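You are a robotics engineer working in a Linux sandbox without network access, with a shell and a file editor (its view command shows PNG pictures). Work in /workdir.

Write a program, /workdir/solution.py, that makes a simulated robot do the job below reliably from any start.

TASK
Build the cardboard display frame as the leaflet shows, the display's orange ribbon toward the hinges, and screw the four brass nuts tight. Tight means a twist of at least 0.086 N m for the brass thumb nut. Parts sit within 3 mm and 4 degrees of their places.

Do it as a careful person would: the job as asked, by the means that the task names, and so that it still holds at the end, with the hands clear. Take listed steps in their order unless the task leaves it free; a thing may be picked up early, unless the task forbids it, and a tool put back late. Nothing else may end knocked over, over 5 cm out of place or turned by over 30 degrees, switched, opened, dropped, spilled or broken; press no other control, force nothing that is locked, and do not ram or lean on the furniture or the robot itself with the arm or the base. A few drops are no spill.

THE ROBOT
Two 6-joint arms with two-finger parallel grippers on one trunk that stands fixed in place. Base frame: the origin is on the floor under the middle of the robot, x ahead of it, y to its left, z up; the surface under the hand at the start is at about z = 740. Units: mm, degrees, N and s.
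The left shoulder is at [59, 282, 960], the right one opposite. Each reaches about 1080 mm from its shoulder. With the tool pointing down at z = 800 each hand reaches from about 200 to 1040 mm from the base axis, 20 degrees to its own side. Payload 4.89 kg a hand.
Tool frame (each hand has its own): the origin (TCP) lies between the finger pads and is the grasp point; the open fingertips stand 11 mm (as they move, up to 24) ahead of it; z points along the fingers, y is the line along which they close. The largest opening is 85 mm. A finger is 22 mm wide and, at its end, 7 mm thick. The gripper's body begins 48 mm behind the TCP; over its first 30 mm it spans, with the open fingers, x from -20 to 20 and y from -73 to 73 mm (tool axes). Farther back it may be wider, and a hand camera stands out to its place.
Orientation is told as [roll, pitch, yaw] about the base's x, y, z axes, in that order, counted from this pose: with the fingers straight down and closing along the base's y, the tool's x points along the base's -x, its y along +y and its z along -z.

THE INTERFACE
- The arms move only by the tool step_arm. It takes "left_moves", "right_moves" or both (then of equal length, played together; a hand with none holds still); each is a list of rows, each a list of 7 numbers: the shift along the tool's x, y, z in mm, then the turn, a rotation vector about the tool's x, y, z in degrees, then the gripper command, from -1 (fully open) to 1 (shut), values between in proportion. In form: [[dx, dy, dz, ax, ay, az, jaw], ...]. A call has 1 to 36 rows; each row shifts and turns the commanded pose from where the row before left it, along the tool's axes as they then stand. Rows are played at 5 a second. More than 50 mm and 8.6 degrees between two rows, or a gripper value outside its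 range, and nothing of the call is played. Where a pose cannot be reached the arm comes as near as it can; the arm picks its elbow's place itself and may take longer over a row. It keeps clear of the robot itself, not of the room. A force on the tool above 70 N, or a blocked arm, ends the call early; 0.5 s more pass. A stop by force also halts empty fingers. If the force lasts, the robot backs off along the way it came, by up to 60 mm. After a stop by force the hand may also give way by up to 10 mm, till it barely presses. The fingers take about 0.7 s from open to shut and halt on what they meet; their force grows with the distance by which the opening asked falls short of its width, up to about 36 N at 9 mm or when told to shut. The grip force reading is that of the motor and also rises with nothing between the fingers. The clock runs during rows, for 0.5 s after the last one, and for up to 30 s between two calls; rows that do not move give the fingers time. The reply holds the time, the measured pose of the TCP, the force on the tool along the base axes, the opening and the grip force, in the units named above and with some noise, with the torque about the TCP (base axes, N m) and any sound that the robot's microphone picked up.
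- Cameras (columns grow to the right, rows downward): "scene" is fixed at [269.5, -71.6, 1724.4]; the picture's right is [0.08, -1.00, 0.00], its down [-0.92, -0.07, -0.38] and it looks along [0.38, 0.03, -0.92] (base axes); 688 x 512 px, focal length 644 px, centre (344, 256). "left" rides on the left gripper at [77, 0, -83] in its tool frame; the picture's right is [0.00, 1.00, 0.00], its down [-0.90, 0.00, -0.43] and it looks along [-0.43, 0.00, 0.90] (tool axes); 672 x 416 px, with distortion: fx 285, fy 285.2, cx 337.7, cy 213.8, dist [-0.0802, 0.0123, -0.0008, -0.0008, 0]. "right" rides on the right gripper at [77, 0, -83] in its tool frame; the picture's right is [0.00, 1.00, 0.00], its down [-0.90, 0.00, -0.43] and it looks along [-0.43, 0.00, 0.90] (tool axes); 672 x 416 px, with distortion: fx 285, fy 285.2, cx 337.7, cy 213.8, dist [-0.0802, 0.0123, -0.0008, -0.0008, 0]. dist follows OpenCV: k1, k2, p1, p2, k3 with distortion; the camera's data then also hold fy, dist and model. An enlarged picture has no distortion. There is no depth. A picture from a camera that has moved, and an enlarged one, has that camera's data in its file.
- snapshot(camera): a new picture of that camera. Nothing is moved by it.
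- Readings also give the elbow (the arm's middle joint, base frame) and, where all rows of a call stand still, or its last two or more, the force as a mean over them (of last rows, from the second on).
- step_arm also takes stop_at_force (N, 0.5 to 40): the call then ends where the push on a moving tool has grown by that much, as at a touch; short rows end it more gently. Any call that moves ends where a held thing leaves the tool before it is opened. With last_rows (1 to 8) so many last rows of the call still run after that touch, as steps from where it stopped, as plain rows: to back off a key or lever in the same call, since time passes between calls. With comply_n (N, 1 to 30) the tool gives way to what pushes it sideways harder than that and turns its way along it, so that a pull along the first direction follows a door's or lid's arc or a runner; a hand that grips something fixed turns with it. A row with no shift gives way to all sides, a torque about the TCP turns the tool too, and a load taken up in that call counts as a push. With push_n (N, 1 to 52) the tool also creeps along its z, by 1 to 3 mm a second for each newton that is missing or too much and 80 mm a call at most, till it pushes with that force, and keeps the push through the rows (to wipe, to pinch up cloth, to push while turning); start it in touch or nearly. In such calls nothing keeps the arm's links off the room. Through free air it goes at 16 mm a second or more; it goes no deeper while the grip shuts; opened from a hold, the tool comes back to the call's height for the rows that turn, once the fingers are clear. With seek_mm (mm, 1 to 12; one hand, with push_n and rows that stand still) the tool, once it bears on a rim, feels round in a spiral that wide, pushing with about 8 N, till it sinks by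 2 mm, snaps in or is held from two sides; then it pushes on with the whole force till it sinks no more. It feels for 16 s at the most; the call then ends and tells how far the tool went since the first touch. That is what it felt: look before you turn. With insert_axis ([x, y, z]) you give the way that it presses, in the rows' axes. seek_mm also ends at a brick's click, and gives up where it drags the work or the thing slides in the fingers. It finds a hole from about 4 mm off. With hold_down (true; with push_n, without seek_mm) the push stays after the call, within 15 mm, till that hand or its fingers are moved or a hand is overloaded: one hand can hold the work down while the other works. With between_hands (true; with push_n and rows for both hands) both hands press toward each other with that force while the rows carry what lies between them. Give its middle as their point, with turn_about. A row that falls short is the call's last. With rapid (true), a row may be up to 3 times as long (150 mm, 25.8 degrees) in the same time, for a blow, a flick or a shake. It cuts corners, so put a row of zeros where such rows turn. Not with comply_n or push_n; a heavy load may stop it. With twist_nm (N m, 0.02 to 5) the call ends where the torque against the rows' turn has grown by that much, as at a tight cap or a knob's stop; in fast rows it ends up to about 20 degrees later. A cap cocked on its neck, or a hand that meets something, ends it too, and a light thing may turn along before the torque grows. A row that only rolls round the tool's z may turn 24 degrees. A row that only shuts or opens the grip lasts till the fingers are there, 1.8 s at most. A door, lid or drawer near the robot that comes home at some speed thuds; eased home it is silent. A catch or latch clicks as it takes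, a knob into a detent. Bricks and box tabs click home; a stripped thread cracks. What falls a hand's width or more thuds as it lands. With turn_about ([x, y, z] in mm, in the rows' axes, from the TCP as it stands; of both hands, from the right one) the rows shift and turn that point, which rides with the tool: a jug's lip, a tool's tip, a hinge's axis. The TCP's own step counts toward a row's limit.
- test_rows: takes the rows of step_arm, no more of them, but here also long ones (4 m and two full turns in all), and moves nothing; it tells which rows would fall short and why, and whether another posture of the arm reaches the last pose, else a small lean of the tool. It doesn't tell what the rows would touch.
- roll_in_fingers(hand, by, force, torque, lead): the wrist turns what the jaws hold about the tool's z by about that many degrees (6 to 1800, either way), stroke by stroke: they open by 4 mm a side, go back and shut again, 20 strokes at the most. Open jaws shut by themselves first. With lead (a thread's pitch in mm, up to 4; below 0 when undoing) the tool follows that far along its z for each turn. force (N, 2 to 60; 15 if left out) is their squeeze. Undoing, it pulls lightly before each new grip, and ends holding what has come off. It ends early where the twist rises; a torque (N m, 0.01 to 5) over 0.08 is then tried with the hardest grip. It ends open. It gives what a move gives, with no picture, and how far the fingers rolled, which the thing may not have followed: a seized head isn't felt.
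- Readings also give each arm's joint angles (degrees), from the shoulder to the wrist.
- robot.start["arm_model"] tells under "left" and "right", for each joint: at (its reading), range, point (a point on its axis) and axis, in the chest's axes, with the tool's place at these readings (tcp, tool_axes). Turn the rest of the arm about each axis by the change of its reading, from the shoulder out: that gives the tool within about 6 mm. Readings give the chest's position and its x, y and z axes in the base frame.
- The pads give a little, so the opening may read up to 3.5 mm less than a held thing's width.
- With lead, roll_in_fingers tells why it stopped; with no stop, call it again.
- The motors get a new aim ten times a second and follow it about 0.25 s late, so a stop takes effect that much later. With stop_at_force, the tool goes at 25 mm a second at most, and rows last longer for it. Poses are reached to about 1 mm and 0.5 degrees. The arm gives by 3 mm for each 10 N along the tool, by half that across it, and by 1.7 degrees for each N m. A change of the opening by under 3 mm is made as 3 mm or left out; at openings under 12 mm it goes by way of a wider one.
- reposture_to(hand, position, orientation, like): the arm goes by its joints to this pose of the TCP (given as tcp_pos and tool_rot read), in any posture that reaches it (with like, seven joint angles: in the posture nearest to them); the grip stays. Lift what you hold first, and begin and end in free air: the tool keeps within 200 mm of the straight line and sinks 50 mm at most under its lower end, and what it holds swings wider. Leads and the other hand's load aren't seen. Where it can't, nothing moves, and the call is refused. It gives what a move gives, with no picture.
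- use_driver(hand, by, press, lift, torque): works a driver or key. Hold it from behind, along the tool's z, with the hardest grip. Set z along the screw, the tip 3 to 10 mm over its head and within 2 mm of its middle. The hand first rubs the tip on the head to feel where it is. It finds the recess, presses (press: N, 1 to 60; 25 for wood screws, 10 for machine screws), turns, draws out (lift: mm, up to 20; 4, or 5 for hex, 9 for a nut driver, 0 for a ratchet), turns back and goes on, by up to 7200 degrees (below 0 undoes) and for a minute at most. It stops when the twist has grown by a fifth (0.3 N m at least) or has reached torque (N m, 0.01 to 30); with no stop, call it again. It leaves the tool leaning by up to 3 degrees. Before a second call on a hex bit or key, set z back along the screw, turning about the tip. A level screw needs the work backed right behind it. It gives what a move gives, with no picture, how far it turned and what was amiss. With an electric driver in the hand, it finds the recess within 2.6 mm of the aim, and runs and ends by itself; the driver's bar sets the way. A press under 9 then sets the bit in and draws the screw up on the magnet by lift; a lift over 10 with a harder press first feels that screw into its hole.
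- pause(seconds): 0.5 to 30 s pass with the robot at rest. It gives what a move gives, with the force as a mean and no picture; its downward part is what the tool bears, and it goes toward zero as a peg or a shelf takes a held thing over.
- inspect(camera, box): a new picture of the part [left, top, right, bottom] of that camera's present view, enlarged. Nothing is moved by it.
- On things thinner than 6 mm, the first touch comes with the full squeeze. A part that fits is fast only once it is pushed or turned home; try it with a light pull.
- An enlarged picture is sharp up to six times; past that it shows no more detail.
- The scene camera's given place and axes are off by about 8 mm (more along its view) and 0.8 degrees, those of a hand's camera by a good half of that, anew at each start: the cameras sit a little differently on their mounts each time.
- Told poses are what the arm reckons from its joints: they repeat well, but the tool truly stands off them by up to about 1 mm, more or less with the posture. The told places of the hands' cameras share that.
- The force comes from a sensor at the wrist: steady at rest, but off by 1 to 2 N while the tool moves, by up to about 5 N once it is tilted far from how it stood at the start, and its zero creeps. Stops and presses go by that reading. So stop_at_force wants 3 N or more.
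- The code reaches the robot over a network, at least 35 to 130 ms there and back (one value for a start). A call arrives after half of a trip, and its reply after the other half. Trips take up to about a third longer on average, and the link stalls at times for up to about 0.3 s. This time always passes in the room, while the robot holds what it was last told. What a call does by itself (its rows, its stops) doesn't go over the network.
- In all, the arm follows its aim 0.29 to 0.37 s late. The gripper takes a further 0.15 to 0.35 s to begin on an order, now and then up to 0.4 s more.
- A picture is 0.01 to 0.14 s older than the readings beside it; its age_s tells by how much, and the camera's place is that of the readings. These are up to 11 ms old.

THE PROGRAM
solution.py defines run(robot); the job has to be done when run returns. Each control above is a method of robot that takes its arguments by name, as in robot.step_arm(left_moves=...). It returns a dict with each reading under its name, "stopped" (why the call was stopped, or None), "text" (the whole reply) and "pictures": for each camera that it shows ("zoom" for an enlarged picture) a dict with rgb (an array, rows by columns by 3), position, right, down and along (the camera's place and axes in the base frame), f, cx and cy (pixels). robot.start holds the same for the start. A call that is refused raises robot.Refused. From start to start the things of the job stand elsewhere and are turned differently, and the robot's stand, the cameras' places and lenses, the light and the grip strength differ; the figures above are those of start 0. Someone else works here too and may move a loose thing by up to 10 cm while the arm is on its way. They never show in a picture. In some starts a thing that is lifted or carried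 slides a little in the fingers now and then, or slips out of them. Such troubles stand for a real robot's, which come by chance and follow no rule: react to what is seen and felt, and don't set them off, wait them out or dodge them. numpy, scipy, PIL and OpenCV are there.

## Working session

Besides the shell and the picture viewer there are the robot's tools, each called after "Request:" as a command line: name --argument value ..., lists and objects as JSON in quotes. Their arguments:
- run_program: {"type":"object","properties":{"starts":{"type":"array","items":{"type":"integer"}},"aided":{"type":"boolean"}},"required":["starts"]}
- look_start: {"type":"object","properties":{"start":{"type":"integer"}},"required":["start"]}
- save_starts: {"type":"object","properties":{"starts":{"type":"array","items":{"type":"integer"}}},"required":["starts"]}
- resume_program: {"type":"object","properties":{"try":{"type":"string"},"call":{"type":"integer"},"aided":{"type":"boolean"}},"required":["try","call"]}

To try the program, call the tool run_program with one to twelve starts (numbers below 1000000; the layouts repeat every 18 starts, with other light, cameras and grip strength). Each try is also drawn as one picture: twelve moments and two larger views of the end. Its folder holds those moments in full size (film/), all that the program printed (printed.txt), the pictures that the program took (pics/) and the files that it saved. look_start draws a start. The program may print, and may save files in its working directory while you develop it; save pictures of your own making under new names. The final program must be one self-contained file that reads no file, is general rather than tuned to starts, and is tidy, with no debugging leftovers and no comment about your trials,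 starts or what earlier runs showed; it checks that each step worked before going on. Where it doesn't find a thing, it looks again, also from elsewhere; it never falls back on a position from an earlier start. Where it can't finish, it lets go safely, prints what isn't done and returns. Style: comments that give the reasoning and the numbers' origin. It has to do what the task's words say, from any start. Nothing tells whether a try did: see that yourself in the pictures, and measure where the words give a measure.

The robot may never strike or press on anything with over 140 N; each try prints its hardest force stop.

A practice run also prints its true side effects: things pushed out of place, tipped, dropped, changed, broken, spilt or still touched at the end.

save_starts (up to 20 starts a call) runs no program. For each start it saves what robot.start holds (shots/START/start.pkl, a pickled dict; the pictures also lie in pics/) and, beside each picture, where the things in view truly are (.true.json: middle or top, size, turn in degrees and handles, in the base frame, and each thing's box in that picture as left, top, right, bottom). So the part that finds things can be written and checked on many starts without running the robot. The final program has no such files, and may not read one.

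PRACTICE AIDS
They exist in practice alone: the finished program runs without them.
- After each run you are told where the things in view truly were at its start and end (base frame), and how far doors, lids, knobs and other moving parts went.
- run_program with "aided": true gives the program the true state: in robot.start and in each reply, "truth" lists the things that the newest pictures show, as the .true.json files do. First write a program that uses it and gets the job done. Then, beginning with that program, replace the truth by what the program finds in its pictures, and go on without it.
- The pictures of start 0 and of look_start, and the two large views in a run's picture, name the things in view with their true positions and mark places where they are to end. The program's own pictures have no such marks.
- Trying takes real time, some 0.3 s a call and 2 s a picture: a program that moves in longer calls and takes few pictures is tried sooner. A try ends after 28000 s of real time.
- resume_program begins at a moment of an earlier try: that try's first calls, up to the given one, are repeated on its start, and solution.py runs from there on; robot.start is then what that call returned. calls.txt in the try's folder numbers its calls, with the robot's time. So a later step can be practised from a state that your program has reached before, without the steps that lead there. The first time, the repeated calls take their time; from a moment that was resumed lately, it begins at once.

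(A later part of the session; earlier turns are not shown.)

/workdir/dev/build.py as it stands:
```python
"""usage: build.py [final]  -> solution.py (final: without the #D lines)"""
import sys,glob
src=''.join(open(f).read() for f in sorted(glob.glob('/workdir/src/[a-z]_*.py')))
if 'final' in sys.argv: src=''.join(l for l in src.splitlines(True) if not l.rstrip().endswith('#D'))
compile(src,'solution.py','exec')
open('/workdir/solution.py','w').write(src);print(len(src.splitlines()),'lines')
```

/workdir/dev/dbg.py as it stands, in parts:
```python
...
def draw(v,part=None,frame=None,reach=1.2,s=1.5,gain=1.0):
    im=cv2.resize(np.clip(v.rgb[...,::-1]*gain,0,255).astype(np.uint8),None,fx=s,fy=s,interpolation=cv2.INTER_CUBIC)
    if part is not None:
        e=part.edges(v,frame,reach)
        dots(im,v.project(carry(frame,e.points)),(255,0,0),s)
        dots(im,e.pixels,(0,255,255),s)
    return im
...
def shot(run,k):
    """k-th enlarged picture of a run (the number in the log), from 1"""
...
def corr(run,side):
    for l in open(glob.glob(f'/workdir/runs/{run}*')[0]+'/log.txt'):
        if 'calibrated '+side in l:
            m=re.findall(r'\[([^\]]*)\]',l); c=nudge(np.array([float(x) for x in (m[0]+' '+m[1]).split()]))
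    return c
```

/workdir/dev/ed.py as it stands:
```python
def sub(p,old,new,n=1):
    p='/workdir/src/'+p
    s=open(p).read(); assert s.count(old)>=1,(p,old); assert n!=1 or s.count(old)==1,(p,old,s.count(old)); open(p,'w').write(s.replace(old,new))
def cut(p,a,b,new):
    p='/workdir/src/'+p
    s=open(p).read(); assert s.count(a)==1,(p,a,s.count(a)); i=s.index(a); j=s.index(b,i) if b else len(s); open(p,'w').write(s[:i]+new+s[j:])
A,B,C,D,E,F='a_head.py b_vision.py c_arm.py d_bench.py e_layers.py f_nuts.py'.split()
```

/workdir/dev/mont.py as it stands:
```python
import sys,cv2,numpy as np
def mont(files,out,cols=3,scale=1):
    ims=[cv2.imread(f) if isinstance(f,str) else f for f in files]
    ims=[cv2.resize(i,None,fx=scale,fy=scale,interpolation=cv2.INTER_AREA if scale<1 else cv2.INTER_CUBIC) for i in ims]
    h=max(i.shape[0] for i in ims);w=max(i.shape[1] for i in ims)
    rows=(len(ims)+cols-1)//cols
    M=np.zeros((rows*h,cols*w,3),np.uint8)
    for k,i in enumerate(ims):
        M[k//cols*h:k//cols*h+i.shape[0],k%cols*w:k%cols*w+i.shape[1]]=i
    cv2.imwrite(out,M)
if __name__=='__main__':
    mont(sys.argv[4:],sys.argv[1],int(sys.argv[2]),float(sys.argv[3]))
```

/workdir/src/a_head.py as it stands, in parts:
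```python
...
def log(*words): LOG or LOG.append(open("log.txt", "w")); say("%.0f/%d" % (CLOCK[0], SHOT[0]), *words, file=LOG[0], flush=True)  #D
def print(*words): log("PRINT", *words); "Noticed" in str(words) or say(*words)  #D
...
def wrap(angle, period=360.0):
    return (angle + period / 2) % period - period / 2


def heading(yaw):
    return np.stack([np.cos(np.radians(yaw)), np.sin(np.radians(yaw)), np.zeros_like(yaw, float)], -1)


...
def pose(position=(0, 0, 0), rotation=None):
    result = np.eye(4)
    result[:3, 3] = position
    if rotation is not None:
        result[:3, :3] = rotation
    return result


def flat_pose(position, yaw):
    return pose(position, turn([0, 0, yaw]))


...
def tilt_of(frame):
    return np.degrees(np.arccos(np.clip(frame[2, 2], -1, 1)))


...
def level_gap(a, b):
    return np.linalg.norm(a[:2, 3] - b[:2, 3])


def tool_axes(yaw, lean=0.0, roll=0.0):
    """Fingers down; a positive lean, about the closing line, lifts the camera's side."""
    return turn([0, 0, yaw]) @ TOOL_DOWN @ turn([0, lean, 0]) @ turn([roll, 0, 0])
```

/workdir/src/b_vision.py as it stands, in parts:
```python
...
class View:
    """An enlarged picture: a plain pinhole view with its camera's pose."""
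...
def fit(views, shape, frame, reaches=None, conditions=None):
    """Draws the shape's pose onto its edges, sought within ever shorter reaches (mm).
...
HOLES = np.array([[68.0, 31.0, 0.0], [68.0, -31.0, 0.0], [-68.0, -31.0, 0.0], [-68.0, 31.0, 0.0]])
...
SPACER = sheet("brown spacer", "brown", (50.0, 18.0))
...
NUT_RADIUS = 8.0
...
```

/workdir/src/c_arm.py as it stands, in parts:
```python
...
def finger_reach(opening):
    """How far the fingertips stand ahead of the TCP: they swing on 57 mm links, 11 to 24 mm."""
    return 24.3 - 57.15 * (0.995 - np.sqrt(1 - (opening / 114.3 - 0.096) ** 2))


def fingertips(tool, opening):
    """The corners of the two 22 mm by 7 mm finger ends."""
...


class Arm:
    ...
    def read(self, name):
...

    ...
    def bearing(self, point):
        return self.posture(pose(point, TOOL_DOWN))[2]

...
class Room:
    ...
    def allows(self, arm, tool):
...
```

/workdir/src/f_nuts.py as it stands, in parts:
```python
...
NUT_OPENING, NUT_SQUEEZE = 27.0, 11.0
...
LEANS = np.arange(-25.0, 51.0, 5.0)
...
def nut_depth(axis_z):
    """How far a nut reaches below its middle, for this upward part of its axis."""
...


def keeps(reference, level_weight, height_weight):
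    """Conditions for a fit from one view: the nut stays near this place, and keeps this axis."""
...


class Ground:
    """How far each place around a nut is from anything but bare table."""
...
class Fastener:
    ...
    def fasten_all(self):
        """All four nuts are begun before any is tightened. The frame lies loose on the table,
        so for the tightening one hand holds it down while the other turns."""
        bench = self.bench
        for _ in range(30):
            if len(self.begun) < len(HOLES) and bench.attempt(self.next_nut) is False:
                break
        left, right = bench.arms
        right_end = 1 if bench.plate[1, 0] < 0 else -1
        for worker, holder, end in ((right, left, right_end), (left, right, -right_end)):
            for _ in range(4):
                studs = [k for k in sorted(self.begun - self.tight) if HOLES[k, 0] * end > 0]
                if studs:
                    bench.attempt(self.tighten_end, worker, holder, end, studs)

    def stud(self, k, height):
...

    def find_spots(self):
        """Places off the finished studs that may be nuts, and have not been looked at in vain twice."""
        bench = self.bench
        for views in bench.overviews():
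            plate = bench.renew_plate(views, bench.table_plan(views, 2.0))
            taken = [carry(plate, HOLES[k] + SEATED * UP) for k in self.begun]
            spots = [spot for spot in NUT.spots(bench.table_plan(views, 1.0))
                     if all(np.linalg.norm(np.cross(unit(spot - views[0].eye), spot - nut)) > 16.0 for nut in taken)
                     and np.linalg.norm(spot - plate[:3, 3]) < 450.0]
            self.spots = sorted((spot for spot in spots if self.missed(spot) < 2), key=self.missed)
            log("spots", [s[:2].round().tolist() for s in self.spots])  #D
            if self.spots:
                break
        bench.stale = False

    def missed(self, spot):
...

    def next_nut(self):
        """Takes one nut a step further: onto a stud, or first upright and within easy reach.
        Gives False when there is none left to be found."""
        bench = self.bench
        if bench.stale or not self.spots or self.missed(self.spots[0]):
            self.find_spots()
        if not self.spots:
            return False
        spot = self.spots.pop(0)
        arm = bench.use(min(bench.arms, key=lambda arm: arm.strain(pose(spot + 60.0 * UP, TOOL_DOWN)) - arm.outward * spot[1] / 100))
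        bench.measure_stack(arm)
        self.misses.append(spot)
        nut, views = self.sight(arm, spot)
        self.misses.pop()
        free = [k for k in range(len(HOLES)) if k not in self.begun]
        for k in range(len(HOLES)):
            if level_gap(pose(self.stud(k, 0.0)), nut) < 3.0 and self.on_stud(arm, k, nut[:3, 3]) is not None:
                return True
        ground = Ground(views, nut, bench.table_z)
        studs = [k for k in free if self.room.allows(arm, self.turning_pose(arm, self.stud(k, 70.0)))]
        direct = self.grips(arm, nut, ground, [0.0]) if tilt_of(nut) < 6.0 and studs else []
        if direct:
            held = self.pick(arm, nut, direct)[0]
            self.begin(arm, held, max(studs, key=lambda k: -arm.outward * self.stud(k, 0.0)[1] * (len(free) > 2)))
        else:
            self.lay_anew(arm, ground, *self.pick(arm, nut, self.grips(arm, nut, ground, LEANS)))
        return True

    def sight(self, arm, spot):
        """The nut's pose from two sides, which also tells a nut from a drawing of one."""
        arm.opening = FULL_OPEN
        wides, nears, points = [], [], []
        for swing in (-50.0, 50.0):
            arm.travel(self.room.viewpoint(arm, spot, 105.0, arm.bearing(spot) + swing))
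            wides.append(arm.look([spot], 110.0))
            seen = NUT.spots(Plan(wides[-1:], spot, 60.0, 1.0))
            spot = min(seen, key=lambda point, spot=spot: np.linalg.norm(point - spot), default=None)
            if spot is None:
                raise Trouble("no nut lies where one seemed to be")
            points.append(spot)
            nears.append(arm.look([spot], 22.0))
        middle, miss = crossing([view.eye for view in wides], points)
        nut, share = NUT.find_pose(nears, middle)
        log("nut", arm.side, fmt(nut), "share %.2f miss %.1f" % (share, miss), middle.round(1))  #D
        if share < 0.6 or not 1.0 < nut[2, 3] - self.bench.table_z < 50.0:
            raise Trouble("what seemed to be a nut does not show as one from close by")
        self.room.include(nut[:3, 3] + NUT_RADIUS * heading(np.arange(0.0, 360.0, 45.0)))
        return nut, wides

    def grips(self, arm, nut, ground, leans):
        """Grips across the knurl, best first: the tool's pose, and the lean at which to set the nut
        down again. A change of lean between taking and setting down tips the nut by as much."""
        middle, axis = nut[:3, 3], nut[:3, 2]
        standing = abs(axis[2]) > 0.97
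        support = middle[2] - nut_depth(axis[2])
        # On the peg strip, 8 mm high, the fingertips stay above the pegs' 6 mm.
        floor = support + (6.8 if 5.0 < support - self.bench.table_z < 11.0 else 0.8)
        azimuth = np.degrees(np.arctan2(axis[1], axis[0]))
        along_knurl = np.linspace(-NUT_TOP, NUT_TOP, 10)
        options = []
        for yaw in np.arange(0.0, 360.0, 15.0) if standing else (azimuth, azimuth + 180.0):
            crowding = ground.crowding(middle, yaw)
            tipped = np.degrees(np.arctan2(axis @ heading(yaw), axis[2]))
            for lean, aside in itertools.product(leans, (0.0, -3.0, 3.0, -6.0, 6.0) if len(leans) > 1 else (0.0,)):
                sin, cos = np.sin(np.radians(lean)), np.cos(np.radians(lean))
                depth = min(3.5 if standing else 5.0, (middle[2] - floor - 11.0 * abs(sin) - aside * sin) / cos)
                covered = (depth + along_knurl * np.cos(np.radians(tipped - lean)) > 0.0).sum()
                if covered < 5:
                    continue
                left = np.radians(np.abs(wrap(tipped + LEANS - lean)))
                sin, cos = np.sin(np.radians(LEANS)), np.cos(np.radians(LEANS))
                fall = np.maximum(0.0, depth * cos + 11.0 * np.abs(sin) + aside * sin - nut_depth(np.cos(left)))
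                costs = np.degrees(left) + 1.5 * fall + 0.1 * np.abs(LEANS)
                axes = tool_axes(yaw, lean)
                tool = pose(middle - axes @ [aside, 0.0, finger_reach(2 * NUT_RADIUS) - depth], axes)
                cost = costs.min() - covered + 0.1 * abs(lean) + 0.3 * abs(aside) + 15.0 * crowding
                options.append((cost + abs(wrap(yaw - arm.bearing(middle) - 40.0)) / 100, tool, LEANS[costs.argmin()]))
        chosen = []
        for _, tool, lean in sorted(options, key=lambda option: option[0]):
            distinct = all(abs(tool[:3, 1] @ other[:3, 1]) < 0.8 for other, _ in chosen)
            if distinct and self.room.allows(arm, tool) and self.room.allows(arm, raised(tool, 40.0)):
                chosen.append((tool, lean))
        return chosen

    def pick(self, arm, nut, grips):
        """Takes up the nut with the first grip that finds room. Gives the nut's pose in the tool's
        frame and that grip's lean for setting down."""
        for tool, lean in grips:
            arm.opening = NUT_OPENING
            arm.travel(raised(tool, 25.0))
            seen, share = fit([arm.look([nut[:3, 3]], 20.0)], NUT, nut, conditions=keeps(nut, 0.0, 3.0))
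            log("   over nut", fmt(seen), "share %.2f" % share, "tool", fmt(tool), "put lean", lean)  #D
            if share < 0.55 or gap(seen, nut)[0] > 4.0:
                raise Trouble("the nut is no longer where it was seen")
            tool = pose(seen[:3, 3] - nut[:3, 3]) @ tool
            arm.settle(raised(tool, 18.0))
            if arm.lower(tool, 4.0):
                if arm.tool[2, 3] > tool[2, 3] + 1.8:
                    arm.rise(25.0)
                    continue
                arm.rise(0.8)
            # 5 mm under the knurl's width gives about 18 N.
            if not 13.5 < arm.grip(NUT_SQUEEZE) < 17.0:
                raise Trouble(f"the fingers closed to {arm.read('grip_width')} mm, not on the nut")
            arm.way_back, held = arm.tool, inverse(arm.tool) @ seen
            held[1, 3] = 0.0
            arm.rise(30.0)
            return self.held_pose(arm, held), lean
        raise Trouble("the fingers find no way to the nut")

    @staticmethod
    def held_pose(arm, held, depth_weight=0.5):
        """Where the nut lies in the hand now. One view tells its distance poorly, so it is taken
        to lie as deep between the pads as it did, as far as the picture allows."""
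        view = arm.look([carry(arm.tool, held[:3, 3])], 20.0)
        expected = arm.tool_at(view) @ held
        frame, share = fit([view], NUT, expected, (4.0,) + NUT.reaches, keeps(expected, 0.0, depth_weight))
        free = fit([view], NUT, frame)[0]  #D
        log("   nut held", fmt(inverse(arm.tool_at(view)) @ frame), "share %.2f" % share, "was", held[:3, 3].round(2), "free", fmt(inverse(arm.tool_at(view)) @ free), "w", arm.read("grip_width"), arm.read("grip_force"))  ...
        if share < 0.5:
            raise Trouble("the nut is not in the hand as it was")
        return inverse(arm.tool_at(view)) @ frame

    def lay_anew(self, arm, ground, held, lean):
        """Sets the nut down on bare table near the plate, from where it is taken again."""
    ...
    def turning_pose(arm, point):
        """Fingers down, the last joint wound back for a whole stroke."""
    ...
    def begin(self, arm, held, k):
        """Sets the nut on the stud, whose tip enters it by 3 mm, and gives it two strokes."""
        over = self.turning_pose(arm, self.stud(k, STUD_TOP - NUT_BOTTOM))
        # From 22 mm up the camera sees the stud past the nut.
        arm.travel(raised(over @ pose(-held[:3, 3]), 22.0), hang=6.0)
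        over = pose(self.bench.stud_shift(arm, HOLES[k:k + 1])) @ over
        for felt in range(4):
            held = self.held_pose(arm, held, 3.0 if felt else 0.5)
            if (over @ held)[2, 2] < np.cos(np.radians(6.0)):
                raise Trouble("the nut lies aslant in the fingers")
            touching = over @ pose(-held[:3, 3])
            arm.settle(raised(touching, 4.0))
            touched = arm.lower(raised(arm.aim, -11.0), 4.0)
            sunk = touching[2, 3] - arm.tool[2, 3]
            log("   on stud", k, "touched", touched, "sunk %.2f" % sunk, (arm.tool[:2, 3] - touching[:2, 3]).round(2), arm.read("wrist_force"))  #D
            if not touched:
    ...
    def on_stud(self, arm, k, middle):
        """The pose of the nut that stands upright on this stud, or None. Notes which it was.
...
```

View /workdir/view/a.png

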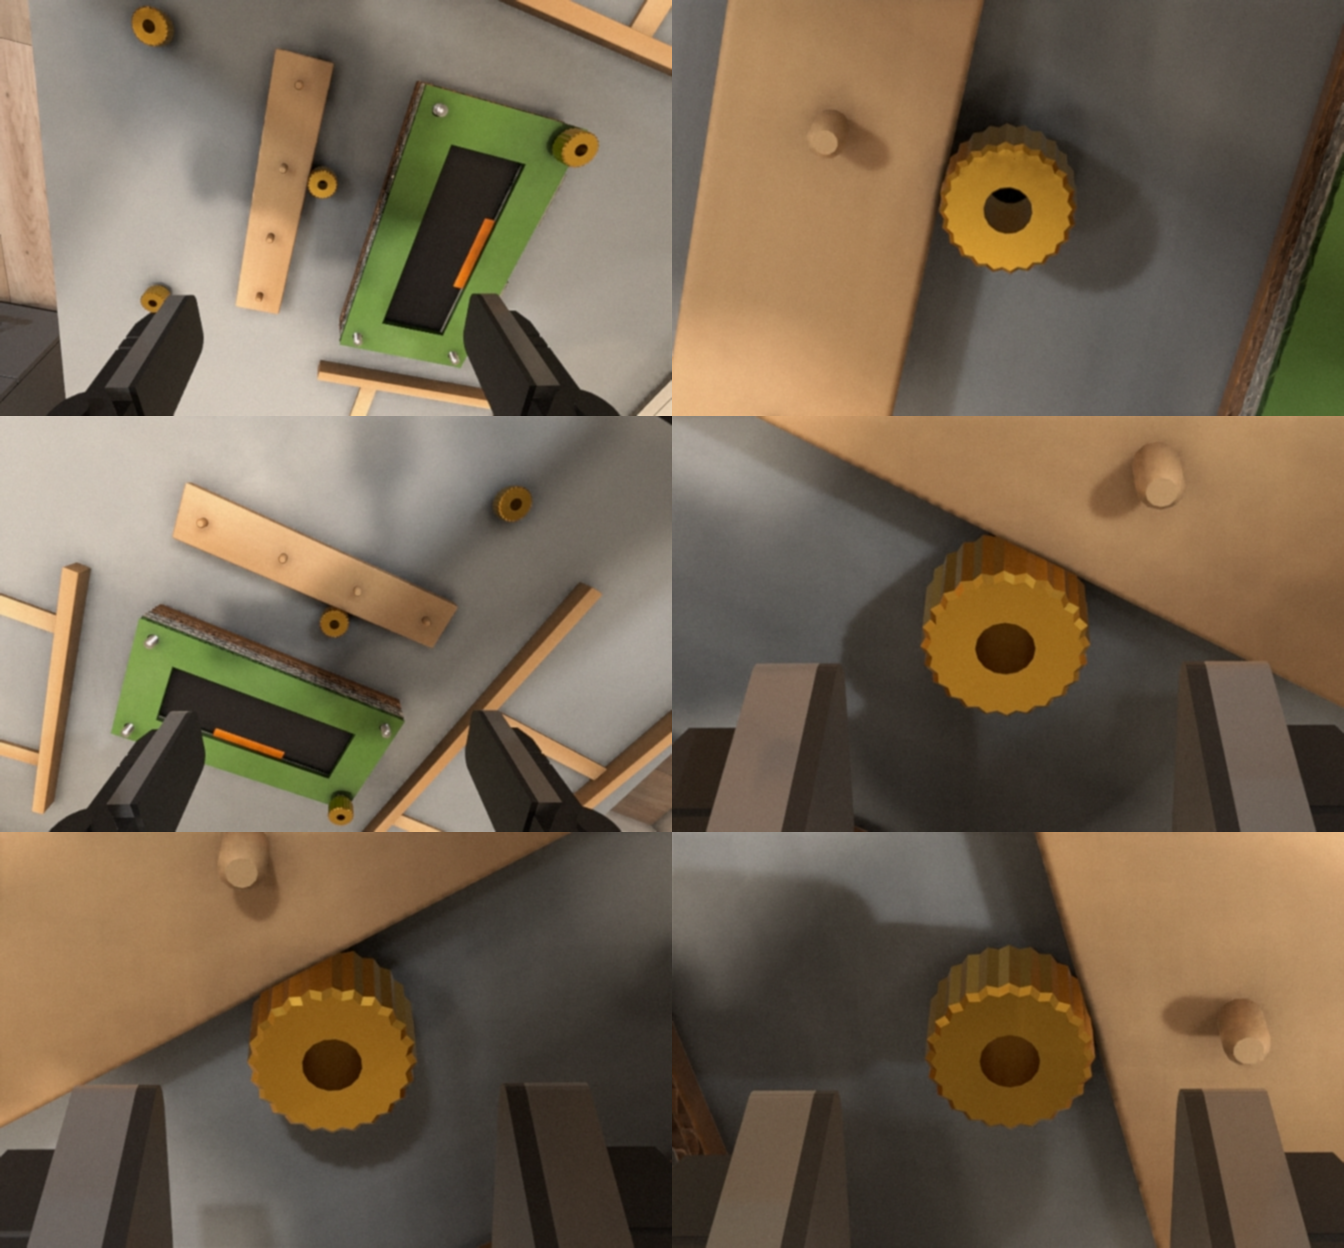

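```bash
cd /workdir && cat > /tmp/e.py <<'EOF'
exec(open('/workdir/dev/ed.py').read())
cut(F,'        self.misses.append(spot)\n','    def sight(self','''        self.misses.append(spot)
        nut, views = self.sight(arm, spot)
        for k in range(len(HOLES)):
            if level_gap(pose(self.stud(k, 0.0)), nut) < 3.0 and self.on_stud(arm, k, nut[:3, 3]) is not None:
                return True
        ground = Ground(views, nut, bench.table_z)
        held, lean = self.pick(arm, nut, self.grips(arm, nut, ground))
        self.misses.pop()
        free = [k for k in range(len(HOLES)) if k not in self.begun and self.room.allows(arm, self.turning_pose(arm, self.stud(k, 70.0)))]
        # For turning, it must lie along the tool's axis with half its knurl between the pads.
        if free and tilt_of(held) > 174.0 and abs(held[0, 3]) < 2.5 and held[2, 3] < finger_reach(2 * NUT_RADIUS) + 0.5:
            self.begin(arm, held, max(free, key=lambda k: -arm.outward * self.stud(k, 0.0)[1]))
        else:
            self.lay_anew(arm, ground, held, lean)
        return True

''')
sub(F,'def grips(self, arm, nut, ground, leans):','def grips(self, arm, nut, ground):')
cut(F,'        for yaw in np.arange(0.0, 360.0, 15.0) if standing','        chosen = []','''        sines, cosines = np.sin(np.radians(LEANS)), np.cos(np.radians(LEANS))
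        for yaw, aside in itertools.product(np.arange(0.0, 360.0, 15.0) if standing else (azimuth, azimuth + 180.0), (0, -3, 3, -6, 6)):
            crowding = ground.crowding(middle + aside * heading(yaw), yaw)
            tipped = np.degrees(np.arctan2(axis @ heading(yaw), axis[2]))
            for lean, sin, cos in zip(LEANS, sines, cosines):
                depth = min(3.5 if standing else 5.0, (middle[2] - floor - 11.0 * abs(sin) - aside * sin) / cos)
                covered = (depth + along_knurl * np.cos(np.radians(tipped - lean)) > 0.0).sum()
                if covered < 5:
                    continue
                left = np.radians(np.abs(wrap(tipped + LEANS - lean)))
                fall = np.maximum(0.0, depth * cosines + 11.0 * np.abs(sines) + aside * sines - nut_depth(np.cos(left)))
                costs = np.degrees(left) + 1.5 * fall + 0.1 * np.abs(LEANS)
                axes = tool_axes(yaw, lean)
                tool = pose(middle - axes @ [aside, 0.0, finger_reach(2 * NUT_RADIUS) - depth], axes)
                cost = costs.min() - covered + 0.1 * abs(lean) + 0.3 * abs(aside) + 15.0 * crowding
                # An upright nut that is taken straight and centred needs no setting down.
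                cost -= 10.0 * (axis[2] > 0.97 and lean == aside == 0)
                options.append((cost + abs(wrap(yaw - arm.bearing(middle) - 40.0)) / 100, tool, LEANS[costs.argmin()]))
''')
sub(F,'''                if arm.tool[2, 3] > tool[2, 3] + 1.8:
''','''                # On something as low as the peg strip the tips still reach 3 mm down the knurl.
                if arm.tool[2, 3] > tool[2, 3] + 1.8 and fingertips(arm.tool, NUT_OPENING)[:, 2].max() > seen[2, 3] + 1.5:
''')
sub(F,'''    def held_pose(arm, held, depth_weight=0.5):''','''    def held_pose(arm, held):''')
sub(F,'keeps(expected, 0.0, depth_weight)','keeps(expected, 0.0, 2.0)')
sub(F,'''        for felt in range(4):
            held = self.held_pose(arm, held, 3.0 if felt else 0.5)''','''        for _ in range(4):
            held = self.held_pose(arm, held)''')
sub(F,'''and have not been looked at in vain twice."""''','''and have not been gone to in vain three times."""''')
sub(F,'if self.missed(spot) < 2), key','if self.missed(spot) < 3), key')
EOF
python /tmp/e.py; python dev/build.py; python dev/names.py | grep -v "unused local"; sed -n '/def grips/,/return chosen/p' src/f_nuts.py; grep -n "no longer\|no nut lies" -B6 runs/025_start2/log.txt | cut -c1-200
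```

```text
1725 lines
unused globals {'run'}
max line 138
    def grips(self, arm, nut, ground):
        """Grips across the knurl, best first: the tool's pose, and the lean at which to set the nut
        down again. A change of lean between taking and setting down tips the nut by as much."""
        middle, axis = nut[:3, 3], nut[:3, 2]
        standing = abs(axis[2]) > 0.97
        support = middle[2] - nut_depth(axis[2])
        # On the peg strip, 8 mm high, the fingertips stay above the pegs' 6 mm.
        floor = support + (6.8 if 5.0 < support - self.bench.table_z < 11.0 else 0.8)
        azimuth = np.degrees(np.arctan2(axis[1], axis[0]))
        along_knurl = np.linspace(-NUT_TOP, NUT_TOP, 10)
        options = []
        sines, cosines = np.sin(np.radians(LEANS)), np.cos(np.radians(LEANS))
        for yaw, aside in itertools.product(np.arange(0.0, 360.0, 15.0) if standing else (azimuth, azimuth + 180.0), (0, -3, 3, -6, 6)):
            crowding = ground.crowding(middle + aside * heading(yaw), yaw)
            tipped = np.degrees(np.arctan2(axis @ heading(yaw), axis[2]))
            for lean, sin, cos in zip(LEANS, sines, cosines):
                depth = min(3.5 if standing else 5.0, (middle[2] - floor - 11.0 * abs(sin) - aside * sin) / cos)
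                covered = (depth + along_knurl * np.cos(np.radians(tipped - lean)) > 0.0).sum()
                if covered < 5:
                    continue
                left = np.radians(np.abs(wrap(tipped + LEANS - lean)))
                fall = np.maximum(0.0, depth * cosines + 11.0 * np.abs(sines) + aside * sines - nut_depth(np.cos(left)))
                costs = np.degrees(left) + 1.5 * fall + 0.1 * np.abs(LEANS)
                axes = tool_axes(yaw, lean)
                tool = pose(middle - axes @ [aside, 0.0, finger_reach(2 * NUT_RADIUS) - depth], axes)
                cost = costs.min() - covered + 0.1 * abs(lean) + 0.3 * abs(aside) + 15.0 * crowding
                # An upright nut that is taken straight and centred needs no setting down.
                cost -= 10.0 * (axis[2] > 0.97 and lean == aside == 0)
                options.append((cost + abs(wrap(yaw - arm.bearing(middle) - 40.0)) / 100, tool, LEANS[costs.argmin()]))
        chosen = []
        for _, tool, lean in sorted(options, key=lambda option: option[0]):
            distinct = all(abs(tool[:3, 1] @ other[:3, 1]) < 0.8 for other, _ in chosen)
            if distinct and self.room.allows(arm, tool) and self.room.allows(arm, raised(tool, 40.0)):
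                chosen.append((tool, lean))
        return chosen
81-312/127 overview plate [ 659.1  -129.58  756.07] yaw -44.02 tilt 0.04
82-312/127 spots [[489.0, -187.0], [633.0, -225.0], [648.0, -290.0], [274.0, -238.0], [632.0, -326.0]]
83-320/130    joint [ 659.57 -125.09  747.39] yaw -42.85 tilt 0.00 share 0.86
84-320/130 plate right [ 659.57 -125.09  747.39] yaw -42.85 tilt 0.00 share 0.86
85-328/134 nut right [ 490.75 -186.09  747.5 ] yaw 0.02 tilt 1.14 share 0.92 miss 0.3 [ 491.  -186.4  750.1]
86-331/135    over nut [ 490.75 -186.09  747.5 ] yaw 0.02 tilt 1.14 share 0.00 tool [ 490.75 -186.09  768.53] yaw -165.00 tilt 180.00 put lean 0.0
87:331/135 PRINT Noticed: the nut is no longer where it was seen.
--
123-490/179    on stud 0 touched True sunk 4.05 [ 1.11 -0.33] [ 0.7 -0.5  0.9]
124-494/179    stroke 0 [ 731.2 -151.6  797.6] [ 0.1 -0.9  2.5] [ 0.04 -0.05  0.02] 16.1
125-505/179    stroke 1 [ 730.6 -151.2  797.1] [ 0.  -0.3  0. ] [ 0.11 -0.01  0.02] 15.7
126-511/180    nut on stud 0 [-0.32  0.16 27.99] yaw 43.86 tilt 1.46 share 0.96 off expected [ 0.06 -0.09 -0.35]
127-521/183    joint [ 661.2  -126.7   747.18] yaw -43.83 tilt 0.00 share 0.62
128-521/183 plate left [ 661.2  -126.7   747.18] yaw -43.83 tilt 0.00 share 0.62
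129:525/184 PRINT Noticed: no nut lies where one seemed to be.
```

Request:
run_program --starts '[8,11,5,0,1,3]'

```text
start 8: the program ran to its end; ended at 1067 s after 722 calls; force stops 0; side effects: none; picture: runs/026_start8/film.png
truly, at the start (base frame, mm): oak back plate middle [660.0, -40.0, 756.0], turned -45.0 degrees; brown spacer sheet middle [447.0, 16.0, 754.0], turned -49.0 degrees; brown spacer sheet middle [853.0, -95.0, 754.0], turned -46.0 degrees; white frame sheet middle [776.0, -173.0, 754.0], turned -47.0 degrees; white frame sheet middle [532.0, 86.0, 754.0], turned -49.0 degrees; green bezel sheet middle [617.0, 156.0, 754.0], turned -50.0 degrees; display panel middle [735.0, 24.0, 747.0], turned -39.0 degrees; brass thumb nut middle [674.0, -177.0, 746.0], turned 77.0 degrees; brass thumb nut middle [600.0, -216.0, 746.0], turned 9.0 degrees; brass thumb nut middle [590.0, -85.0, 746.0], turned 120.0 degrees; brass thumb nut middle [487.0, -112.0, 746.0], turned -148.0 degrees; mailer left inner wall middle [874.0, -344.0, 741.0], turned to 0.0 degrees (shut 90.0, open 0.0); mailer left front ear middle [869.0, -461.0, 741.0], turned to -0.0 degrees (shut 90.0, open 0.0); mailer left wall top middle [898.0, -368.0, 741.0], turned to 0.0 degrees (shut 90.0, open 0.0); sheet rest middle [532.0, 86.0, 746.0], turned -50.0 degrees; mailer left outer wall middle [923.0, -392.0, 741.0], turned to -0.0 degrees (shut 90.0, open 0.0)
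truly, at the end (base frame, mm): oak back plate middle [660.0, -40.0, 756.0], turned -46.0 degrees; brown spacer sheet middle [655.0, -46.0, 749.0], turned -47.0 degrees; brown spacer sheet middle [655.0, -46.0, 752.0], turned -47.0 degrees; white frame sheet middle [655.0, -46.0, 759.0], turned -47.0 degrees; white frame sheet middle [655.0, -46.0, 756.0], turned -47.0 degrees; green bezel sheet middle [655.0, -46.0, 763.0], turned -47.0 degrees; display panel middle [655.0, -46.0, 754.0], turned -47.0 degrees; brass thumb nut middle [630.0, 25.0, 771.0], turned -156.0 degrees; brass thumb nut middle [585.0, -18.0, 771.0], turned 147.0 degrees; brass thumb nut middle [679.0, -116.0, 771.0], turned -166.0 degrees; brass thumb nut middle [724.0, -74.0, 771.0], turned -52.0 degrees; door middle [475.0, 829.0, 999.0], turned to 0.0 degrees (shut 0.0, open 100.0)
truly, parts that move: mailer left inner wall turns from 90 (shut) to 0 (open) degrees: 0 at the start, 0 to 0 on the way, 0 at the end; mailer left front ear turns from 90 (shut) to 0 (open) degrees: -0 at the start, -0 to -0 on the way, -0 at the end; mailer left wall top turns from 90 (shut) to 0 (open) degrees: 0 at the start, 0 to 0 on the way, 0 at the end; mailer left outer wall turns from 90 (shut) to 0 (open) degrees: -0 at the start, -0 to -0 on the way, -0 at the end; door turns from 0 (shut) to 100 (open) degrees: 0 at the start, 0 to 0 on the way, 0 at the end
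The frame is built and its four nuts are tight.

start 11: the program ran to its end; ended at 1090 s after 749 calls; force stops 0; side effects: none; picture: runs/026_start11/film.png
truly, at the start (base frame, mm): oak back plate middle [645.0, 102.0, 756.0], turned -41.0 degrees; brown spacer sheet middle [434.0, 147.0, 754.0], turned -44.0 degrees; brown spacer sheet middle [840.0, 10.0, 754.0], turned -44.0 degrees; white frame sheet middle [765.0, -70.0, 754.0], turned -45.0 degrees; white frame sheet middle [512.0, 224.0, 754.0], turned -45.0 degrees; green bezel sheet middle [702.0, 231.0, 755.0], turned -51.0 degrees; display panel middle [735.0, 177.0, 747.0], turned -42.0 degrees; brass thumb nut middle [645.0, 330.0, 746.0], turned 32.0 degrees; brass thumb nut middle [840.0, 143.0, 746.0], turned -45.0 degrees; brass thumb nut middle [582.0, -11.0, 754.0], turned 100.0 degrees; brass thumb nut middle [685.0, -107.0, 746.0], turned 40.0 degrees; peg strip middle [543.0, 5.0, 747.0], turned -29.0 degrees; sheet rest middle [512.0, 224.0, 746.0], turned -46.0 degrees; sheet rest middle [802.0, -30.0, 746.0], turned -43.0 degrees; frame leaflet middle [888.0, 309.0, 873.0], turned -52.0 degrees; mailer left inner wall middle [874.0, -202.0, 741.0], turned to 0.0 degrees (shut 90.0, open 0.0)
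truly, at the end (base frame, mm): oak back plate middle [647.0, 101.0, 756.0], turned -42.0 degrees; brown spacer sheet middle [643.0, 95.0, 749.0], turned -42.0 degrees; brown spacer sheet middle [643.0, 96.0, 752.0], turned -42.0 degrees; white frame sheet middle [642.0, 96.0, 759.0], turned -42.0 degrees; white frame sheet middle [642.0, 96.0, 756.0], turned -42.0 degrees; green bezel sheet middle [642.0, 95.0, 763.0], turned -43.0 degrees; display panel middle [642.0, 96.0, 754.0], turned -42.0 degrees; brass thumb nut middle [672.0, 27.0, 771.0], turned 90.0 degrees; brass thumb nut middle [713.0, 73.0, 771.0], turned 64.0 degrees; brass thumb nut middle [613.0, 164.0, 771.0], turned -59.0 degrees; brass thumb nut middle [571.0, 118.0, 771.0], turned 175.0 degrees; sheet rest middle [512.0, 224.0, 746.0], turned -46.0 degrees
truly, parts that move: mailer left inner wall turns from 90 (shut) to 0 (open) degrees: 0 at the start, 0 to 0 on the way, 0 at the end; mailer left wall top turns from 90 (shut) to 0 (open) degrees: 0 at the start, 0 to 0 on the way, 0 at the end
The display is not to be seen; it may lie under another part.
The frame is built and its four nuts are tight.

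start 5: the program ran to its end; ended at 1146 s after 726 calls; force stops 0; side effects: none; picture: runs/026_start5/film.png
truly, at the start (base frame, mm): oak back plate middle [661.0, 52.0, 756.0], turned -45.0 degrees; brown spacer sheet middle [453.0, 85.0, 754.0], turned -44.0 degrees; brown spacer sheet middle [831.0, -60.0, 754.0], turned -46.0 degrees; white frame sheet middle [753.0, -138.0, 754.0], turned -47.0 degrees; white frame sheet middle [530.0, 163.0, 754.0], turned -44.0 degrees; green bezel sheet middle [608.0, 240.0, 754.0], turned -45.0 degrees; display panel middle [753.0, 109.0, 747.0], turned -36.0 degrees; brass thumb nut middle [369.0, 75.0, 746.0], turned -40.0 degrees; brass thumb nut middle [663.0, -208.0, 746.0], turned -57.0 degrees; brass thumb nut middle [633.0, -114.0, 748.0], turned -98.0 degrees; brass thumb nut middle [914.0, -43.0, 746.0], turned -109.0 degrees; sheet rest middle [530.0, 163.0, 746.0], turned -45.0 degrees; mailer left front ear middle [869.0, -390.0, 741.0], turned to -0.0 degrees (shut 90.0, open 0.0); mailer left inner wall middle [874.0, -273.0, 741.0], turned to 0.0 degrees (shut 90.0, open 0.0); mailer left wall top middle [898.0, -297.0, 741.0], turned to 0.0 degrees (shut 90.0, open 0.0); mailer left outer wall middle [923.0, -322.0, 741.0], turned to -0.0 degrees (shut 90.0, open 0.0)
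truly, at the end (base frame, mm): oak back plate middle [661.0, 51.0, 756.0], turned -46.0 degrees; brown spacer sheet middle [656.0, 46.0, 749.0], turned -46.0 degrees; brown spacer sheet middle [656.0, 45.0, 752.0], turned -46.0 degrees; white frame sheet middle [656.0, 46.0, 759.0], turned -46.0 degrees; white frame sheet middle [656.0, 45.0, 756.0], turned -46.0 degrees; green bezel sheet middle [656.0, 46.0, 763.0], turned -46.0 degrees; display panel middle [656.0, 46.0, 754.0], turned -47.0 degrees; brass thumb nut middle [680.0, -25.0, 771.0], turned 68.0 degrees; brass thumb nut middle [631.0, 116.0, 771.0], turned 88.0 degrees; brass thumb nut middle [725.0, 18.0, 771.0], turned 41.0 degrees; brass thumb nut middle [586.0, 73.0, 771.0], turned 20.0 degrees; sheet rest middle [530.0, 163.0, 746.0], turned -45.0 degrees
truly, parts that move: mailer left front ear turns from 90 (shut) to 0 (open) degrees: -0 at the start, -0 to -0 on the way, -0 at the end; mailer left inner wall turns from 90 (shut) to 0 (open) degrees: 0 at the start, 0 to 0 on the way, 0 at the end; mailer left wall top turns from 90 (shut) to 0 (open) degrees: 0 at the start, 0 to 0 on the way, 0 at the end; mailer left outer wall turns from 90 (shut) to 0 (open) degrees: -0 at the start, -0 to -0 on the way, -0 at the end; mailer left lid wing turns from 90 (shut) to 0 (open) degrees: 0 at the start, 0 to 0 on the way, 0 at the end
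The frame is built and its four nuts are tight.

start 0: the program ran to its end; ended at 1366 s after 878 calls; force stops 0; side effects: none; picture: runs/026_start0/film.png
truly, at the start (base frame, mm): oak back plate middle [609.0, 59.0, 756.0], turned -46.0 degrees; brown spacer sheet middle [417.0, 120.0, 754.0], turned -44.0 degrees; brown spacer sheet middle [837.0, 38.0, 754.0], turned -41.0 degrees; white frame sheet middle [767.0, -47.0, 754.0], turned -42.0 degrees; white frame sheet middle [495.0, 198.0, 754.0], turned -44.0 degrees; green bezel sheet middle [651.0, 231.0, 751.0], turned -35.0 degrees; display panel middle [627.0, -181.0, 747.0], turned 171.0 degrees; brass thumb nut middle [540.0, 353.0, 746.0], turned 153.0 degrees; brass thumb nut middle [526.0, -104.0, 746.0], turned 105.0 degrees; brass thumb nut middle [669.0, -103.0, 746.0], turned -126.0 degrees; brass thumb nut middle [737.0, 123.0, 746.0], turned -85.0 degrees; sheet rest middle [495.0, 198.0, 746.0], turned -45.0 degrees; mailer left inner wall middle [839.0, -238.0, 741.0], turned to 0.0 degrees (shut 90.0, open 0.0); peg strip middle [552.0, -7.0, 747.0], turned -45.0 degrees; mailer left wall top middle [863.0, -262.0, 741.0], turned to 0.0 degrees (shut 90.0, open 0.0); mailer left front ear middle [833.0, -355.0, 741.0], turned to -0.0 degrees (shut 90.0, open 0.0)
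truly, at the end (base frame, mm): oak back plate middle [612.0, 60.0, 756.0], turned -48.0 degrees; brown spacer sheet middle [606.0, 54.0, 752.0], turned -48.0 degrees; brown spacer sheet middle [606.0, 54.0, 749.0], turned -48.0 degrees; white frame sheet middle [606.0, 55.0, 759.0], turned -48.0 degrees; white frame sheet middle [606.0, 54.0, 756.0], turned -48.0 degrees; green bezel sheet middle [606.0, 55.0, 763.0], turned -48.0 degrees; display panel middle [606.0, 55.0, 754.0], turned -48.0 degrees; brass thumb nut middle [629.0, -17.0, 771.0], turned 141.0 degrees; brass thumb nut middle [538.0, 84.0, 771.0], turned -160.0 degrees; brass thumb nut middle [584.0, 125.0, 771.0], turned 9.0 degrees; brass thumb nut middle [675.0, 25.0, 771.0], turned 13.0 degrees; sheet rest middle [495.0, 198.0, 746.0], turned -45.0 degrees
truly, parts that move: mailer left inner wall turns from 90 (shut) to 0 (open) degrees: 0 at the start, 0 to 0 on the way, 0 at the end; mailer left wall top turns from 90 (shut) to 0 (open) degrees: 0 at the start, 0 to 0 on the way, 0 at the end; mailer left front ear turns from 90 (shut) to 0 (open) degrees: -0 at the start, -0 to -0 on the way, -0 at the end
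The frame is built and its four nuts are tight.

start 1: the program ran to its end; ended at 332 s after 294 calls; force stops 0; side effects: none; picture: runs/026_start1/film.png
truly, at the start (base frame, mm): oak back plate middle [665.0, 36.0, 756.0], turned -28.0 degrees; brown spacer sheet middle [453.0, 85.0, 754.0], turned -44.0 degrees; brown spacer sheet middle [781.0, -123.0, 754.0], turned -39.0 degrees; white frame sheet middle [713.0, -210.0, 754.0], turned -40.0 degrees; white frame sheet middle [530.0, 163.0, 754.0], turned -44.0 degrees; green bezel sheet middle [608.0, 240.0, 754.0], turned -45.0 degrees; display panel middle [855.0, 46.0, 747.0], turned 139.0 degrees; brass thumb nut middle [735.0, 103.0, 746.0], turned 146.0 degrees; brass thumb nut middle [578.0, -82.0, 746.0], turned 42.0 degrees; brass thumb nut middle [521.0, -76.0, 746.0], turned -151.0 degrees; brass thumb nut middle [726.0, 165.0, 746.0], turned -103.0 degrees; frame leaflet middle [885.0, 243.0, 873.0], turned -42.0 degrees; sheet rest middle [747.0, -166.0, 746.0], turned -38.0 degrees; sheet rest middle [530.0, 163.0, 746.0], turned -45.0 degrees; peg strip middle [587.0, -42.0, 747.0], turned -45.0 degrees; mailer left inner wall middle [874.0, -273.0, 741.0], turned to 0.0 degrees (shut 90.0, open 0.0)
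truly, at the end (base frame, mm): oak back plate middle [665.0, 36.0, 756.0], turned -28.0 degrees; brown spacer sheet middle [662.0, 29.0, 749.0], turned -28.0 degrees; brown spacer sheet middle [780.0, -123.0, 754.0], turned -39.0 degrees; white frame sheet middle [713.0, -210.0, 754.0], turned -40.0 degrees; white frame sheet middle [530.0, 163.0, 754.0], turned -44.0 degrees; green bezel sheet middle [608.0, 240.0, 754.0], turned -44.0 degrees; display panel middle [855.0, 46.0, 747.0], turned 139.0 degrees; brass thumb nut middle [735.0, 103.0, 746.0], turned 146.0 degrees; brass thumb nut middle [578.0, -82.0, 746.0], turned 42.0 degrees; brass thumb nut middle [521.0, -76.0, 746.0], turned -151.0 degrees; brass thumb nut middle [726.0, 165.0, 746.0], turned -103.0 degrees; door lever middle [679.0, 695.0, 1021.0], turned to -0.0 degrees (shut 0.0, open 40.0); sheet rest middle [530.0, 163.0, 746.0], turned -45.0 degrees
truly, parts that move: mailer left inner wall turns from 90 (shut) to 0 (open) degrees: 0 at the start, 0 to 0 on the way, 0 at the end; door lever turns from 0 (shut) to 40 (open) degrees: -0 at the start, -0 to -0 on the way, -0 at the end; mailer left wall top turns from 90 (shut) to 0 (open) degrees: 0 at the start, 0 to 0 on the way, 0 at the end; mailer left outer wall turns from 90 (shut) to 0 (open) degrees: -0 at the start, -0 to -0 on the way, -0 at the end
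Not done: lay the brown spacer, lay the display, lay the white frame, lay the white frame, lay the green bezel, screw 4 of the nuts tight.

start 3: the program ran to its end; ended at 1277 s after 838 calls; force stops 0; side effects: none; picture: runs/026_start3/film.png
truly, at the start (base frame, mm): oak back plate middle [721.0, 32.0, 756.0], turned -43.0 degrees; brown spacer sheet middle [523.0, 85.0, 754.0], turned -44.0 degrees; brown spacer sheet middle [902.0, -60.0, 754.0], turned -46.0 degrees; white frame sheet middle [824.0, -138.0, 754.0], turned -47.0 degrees; white frame sheet middle [601.0, 163.0, 754.0], turned -44.0 degrees; green bezel sheet middle [679.0, 240.0, 754.0], turned -45.0 degrees; display panel middle [797.0, 112.0, 747.0], turned -43.0 degrees; brass thumb nut middle [624.0, -90.0, 746.0], turned -107.0 degrees; brass thumb nut middle [921.0, 59.0, 746.0], turned -93.0 degrees; brass thumb nut middle [697.0, -148.0, 746.0], turned 146.0 degrees; brass thumb nut middle [678.0, -188.0, 746.0], turned -58.0 degrees; peg strip middle [658.0, -42.0, 747.0], turned -45.0 degrees; sheet rest middle [601.0, 163.0, 746.0], turned -45.0 degrees; sheet rest middle [863.0, -99.0, 746.0], turned -45.0 degrees; mailer left inner wall middle [945.0, -273.0, 741.0], turned to 0.0 degrees (shut 90.0, open 0.0); mailer left wall top middle [969.0, -297.0, 741.0], turned to 0.0 degrees (shut 90.0, open 0.0)
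truly, at the end (base frame, mm): oak back plate middle [723.0, 31.0, 756.0], turned -45.0 degrees; brown spacer sheet middle [718.0, 25.0, 749.0], turned -45.0 degrees; brown spacer sheet middle [718.0, 25.0, 752.0], turned -45.0 degrees; white frame sheet middle [718.0, 25.0, 759.0], turned -45.0 degrees; white frame sheet middle [718.0, 25.0, 756.0], turned -45.0 degrees; green bezel sheet middle [718.0, 25.0, 763.0], turned -45.0 degrees; display panel middle [718.0, 25.0, 754.0], turned -45.0 degrees; brass thumb nut middle [787.0, -1.0, 771.0], turned -16.0 degrees; brass thumb nut middle [743.0, -45.0, 771.0], turned -44.0 degrees; brass thumb nut middle [647.0, 51.0, 771.0], turned -75.0 degrees; brass thumb nut middle [691.0, 95.0, 771.0], turned 38.0 degrees; sheet rest middle [601.0, 163.0, 746.0], turned -45.0 degrees
truly, parts that move: mailer left inner wall turns from 90 (shut) to 0 (open) degrees: 0 at the start, 0 to 0 on the way, 0 at the end; mailer left wall top turns from 90 (shut) to 0 (open) degrees: 0 at the start, 0 to 0 on the way, 0 at the end; mailer left front ear turns from 90 (shut) to 0 (open) degrees: -0 at the start, -0 to -0 on the way, -0 at the end
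The frame is built and its four nuts are tight.
```

```bash
cd /workdir; cat > dev/sum.sh <<'EOF'
#!/bin/bash
# usage: sum.sh run-prefix
for d in /workdir/runs/$1*; do echo "== $(basename $d)"; grep "PRINT\|SOUND\|lay anew\|lowered: touched True short [3-9]\|lowered: touched True short [1-9][0-9]\|rolled: 360\|sunk [-01]" $d/log.txt | cut -c1-${2:-130}; done
EOF
chmod +x dev/sum.sh; dev/sum.sh 026; grep -v "joint\|   stop" runs/026_start1/log.txt | cut -c1-220 | sed -n '1,30p'
```

```text
== 026_start0
1004/233 PRINT Noticed: a nut does not come tight.
1188/261 PRINT Noticed: a nut does not come tight.
1366/291 PRINT The frame is built and its four nuts are tight.
== 026_start1
149/46 PRINT Noticed: the brown spacer is not in the hand as it was.
183/62 PRINT Noticed: the brown spacer is no longer where it was seen.
211/78 PRINT Noticed: the brown spacer is no longer where it was seen.
238/94 PRINT Noticed: the brown spacer is no longer where it was seen.
265/110 PRINT Noticed: the brown spacer is no longer where it was seen.
292/126 PRINT Noticed: the brown spacer is no longer where it was seen.
318/142 PRINT Noticed: the brown spacer is no longer where it was seen.
332/145 PRINT Not done: lay the brown spacer, lay the display, lay the white frame, lay the white frame, lay the green bezel, scre
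== 026_start11
208/88 PRINT The display is not to be seen; it may lie under another part.
293/115    lowered: touched True short 5.7 entered 20.8 [[-0.21, 0.21], [-0.12, 0.21], [-0.21, -0.01], [-0.12, -0.01]]
1090/263 PRINT The frame is built and its four nuts are tight.
== 026_start3
266/82    lowered: touched True short 9.9 entered 2.8 [[-0.67, -0.47], [-0.6, -0.47], [-0.67, -0.61], [-0.6, -0.61]]
412/138    lay anew [808.07  83.68 770.4 ] yaw 180.00 tilt 175.00 nut [809.39  83.64 748.61] yaw 0.40 tilt 2.47
629/183 PRINT Noticed: the nut is not in the hand as it was.
654/196 PRINT Noticed: no nut lies where one seemed to be.
673/208 PRINT Noticed: the left hand cannot get a view of [1051.  186.  752.].
692/220 PRINT Noticed: the left hand cannot get a view of [1051.  186.  752.].
755/250    lay anew [576.42 -45.32 765.62] yaw -36.25 tilt 130.00 nut [589.   -54.49 749.08] yaw 10.29 tilt 16.78
1277/300 PRINT The frame is built and its four nuts are tight.
== 026_start5
169/50    lowered: touched True short 14.9 entered 2.3 [[0.32, -0.77], [0.28, -0.77], [0.32, -0.7], [0.28, -0.7]]
221/68    lowered: touched True short 5.5 entered 21.0 [[0.53, -0.51], [0.57, -0.52], [0.53, -0.6], [0.57, -0.6]]
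525/163    lay anew [792.88 -91.3  768.56] yaw -165.00 tilt 175.00 nut [794.35 -90.91 747.24] yaw 0.20 tilt 2.43
618/184    lay anew [534.47 -67.24 767.22] yaw -65.85 tilt 145.00 nut [537.57 -73.95 746.93] yaw -8.08 tilt 0.85
1146/234 PRINT The frame is built and its four nuts are tight.
== 026_start8
202/65    lowered: touched True short 3.7 entered 22.8 [[0.28, 0.7], [0.23, 0.7], [0.28, 0.83], [0.23, 0.83]]
424/148    lay anew [709.7   34.9  773.72] yaw -105.30 tilt 180.00 nut [709.62  34.56 748.17] yaw -0.08 tilt 1.06
454/156 PRINT Noticed: the nut is no longer where it was seen.
1067/239 PRINT The frame is built and its four nuts are tight.
5/9 overview plate [657.32  28.63 760.23] yaw -28.30 tilt 0.17
5/9 survey {'brown spacer': [array([441.,  94.]), array([ 771., -118.])], 'display': [], 'white frame': [array([ 702., -204.]), array([518., 174.])], 'green bezel': [array([600., 247.])]}
42/17 calibrated left brown spacer 8 [-4.28  2.98  7.83] [ 0.07 -0.12 -0.16] [451.91  84.95 754.92] yaw 136.45 tilt 0.05 [(194, 0.19), (202, 0.07), (189, 0.05), (178, 0.14), (192, 0.11), (184, 0.15), (184, 0.12), (165, 0
78/25 calibrated right white frame 8 [ 4.3  -1.72  5.31] [-0.49 -0.3  -0.25] [ 712.91 -209.78  755.52] yaw 140.02 tilt 0.10 [(228, 0.16), (228, 0.04), (195, 0.08), (201, 0.16), (223, 0.07), (225, 0.07), (228, 0.12), (228
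86/28 plate left [661.01  29.24 745.3 ] yaw -27.91 tilt 0.00 share 0.69
90/29 sighted brown spacer [451.86  84.82 754.57] yaw 136.46 tilt 0.19
92/30    over left [451.96  84.88 754.96] yaw 136.43 tilt 0.14 share 0.88 grasp [-0.    0.    5.73] yaw -0.00 tilt 180.00
102/31    held [0.32 0.06 5.93] yaw -0.20 tilt 179.74 share 0.69 w 78.0 18.5 sharp-rough [0. 0. 0.] [0. 0. 0.]
107/32    near studs [-0.02  0.15  0.  ] share 0.70
109/35    held [ 0.37 -0.08  5.9 ] yaw -0.09 tilt 179.69 share 0.63 w 78.0 18.6 sharp-rough [ 0.05 -0.11  0.03] [0.13 0.05 0.05]
114/35    hover [[-0.23, 0.7], [0.18, 0.69], [-0.24, -0.12], [0.18, -0.12]]
117/35    lowered: touched False short 0.8 entered 20.1 [[-0.5, 0.34], [-0.64, 0.34], [-0.5, 0.6], [-0.64, 0.6]]
122/40 plate left [660.94  29.09 746.32] yaw -27.91 tilt 0.01 share 0.82
122/40 check brown spacer [[0.16, -0.1, -0.27], [0.19, -0.1, -0.39], [0.16, -0.15, 0.01], [0.19, -0.15, -0.12]] True
132/43 plate right [661.53  29.18 747.07] yaw -27.95 tilt 0.01 share 0.83
136/44 sighted brown spacer [ 780.54 -123.07  755.51] yaw 141.08 tilt 0.09
139/45    over right [ 780.41 -122.84  755.4 ] yaw 141.03 tilt 0.27 share 0.61 grasp [-0.    0.    5.73] yaw -0.00 tilt 180.00
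149/46 PRINT Noticed: the brown spacer is not in the hand as it was.
149/46 TROUBLE in bring
166/49 check: absent brown spacer
170/58 overview plate [656.81  28.75 759.98] yaw -28.24 tilt 0.05
170/58 survey {'brown spacer': [array([ 771., -118.])], 'display': [], 'white frame': [array([ 702., -204.]), array([518., 174.])], 'green bezel': [array([600., 247.])]}
180/61 plate right [661.37  28.93 746.91] yaw -27.96 tilt 0.01 share 0.81
183/62 PRINT Noticed: the brown spacer is no longer where it was seen.
183/62 TROUBLE in bring
193/65 check: absent brown spacer
198/74 overview plate [657.    28.5  760.25] yaw -28.25 tilt 0.05
198/74 survey {'brown spacer': [array([ 771., -117.])], 'display': [], 'white frame': [array([ 702., -204.]), array([518., 174.])], 'green bezel': [array([600., 247.])]}
207/77 plate right [661.53  29.06 746.97] yaw -27.95 tilt 0.01 share 0.82
211/78 PRINT Noticed: the brown spacer is no longer where it was seen.
```

```bash
cd /workdir && cat > /tmp/a.py <<'EOF'
exec(open('/workdir/dev/dbg.py').read())
run='026_start1';c=corr(run,'right')
f=flat_pose([780.41,-122.84,755.4],141.03)
ims=[draw(View(shot(run,k),c),SPACER if k!=46 else None,f,1.0,s=1.0) for k in (44,45,46,62)]
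v=View(shot(run,62),c);print(fit([v],SPACER,f)[1]);
ims.append(cv2.imread(glob.glob('runs/026_start1/pics/000_scene.png')[0])[60:476,:672])
mont(ims,'view/a.png',2)
EOF
python /tmp/a.py
```

```text
0.5841584158415841
```

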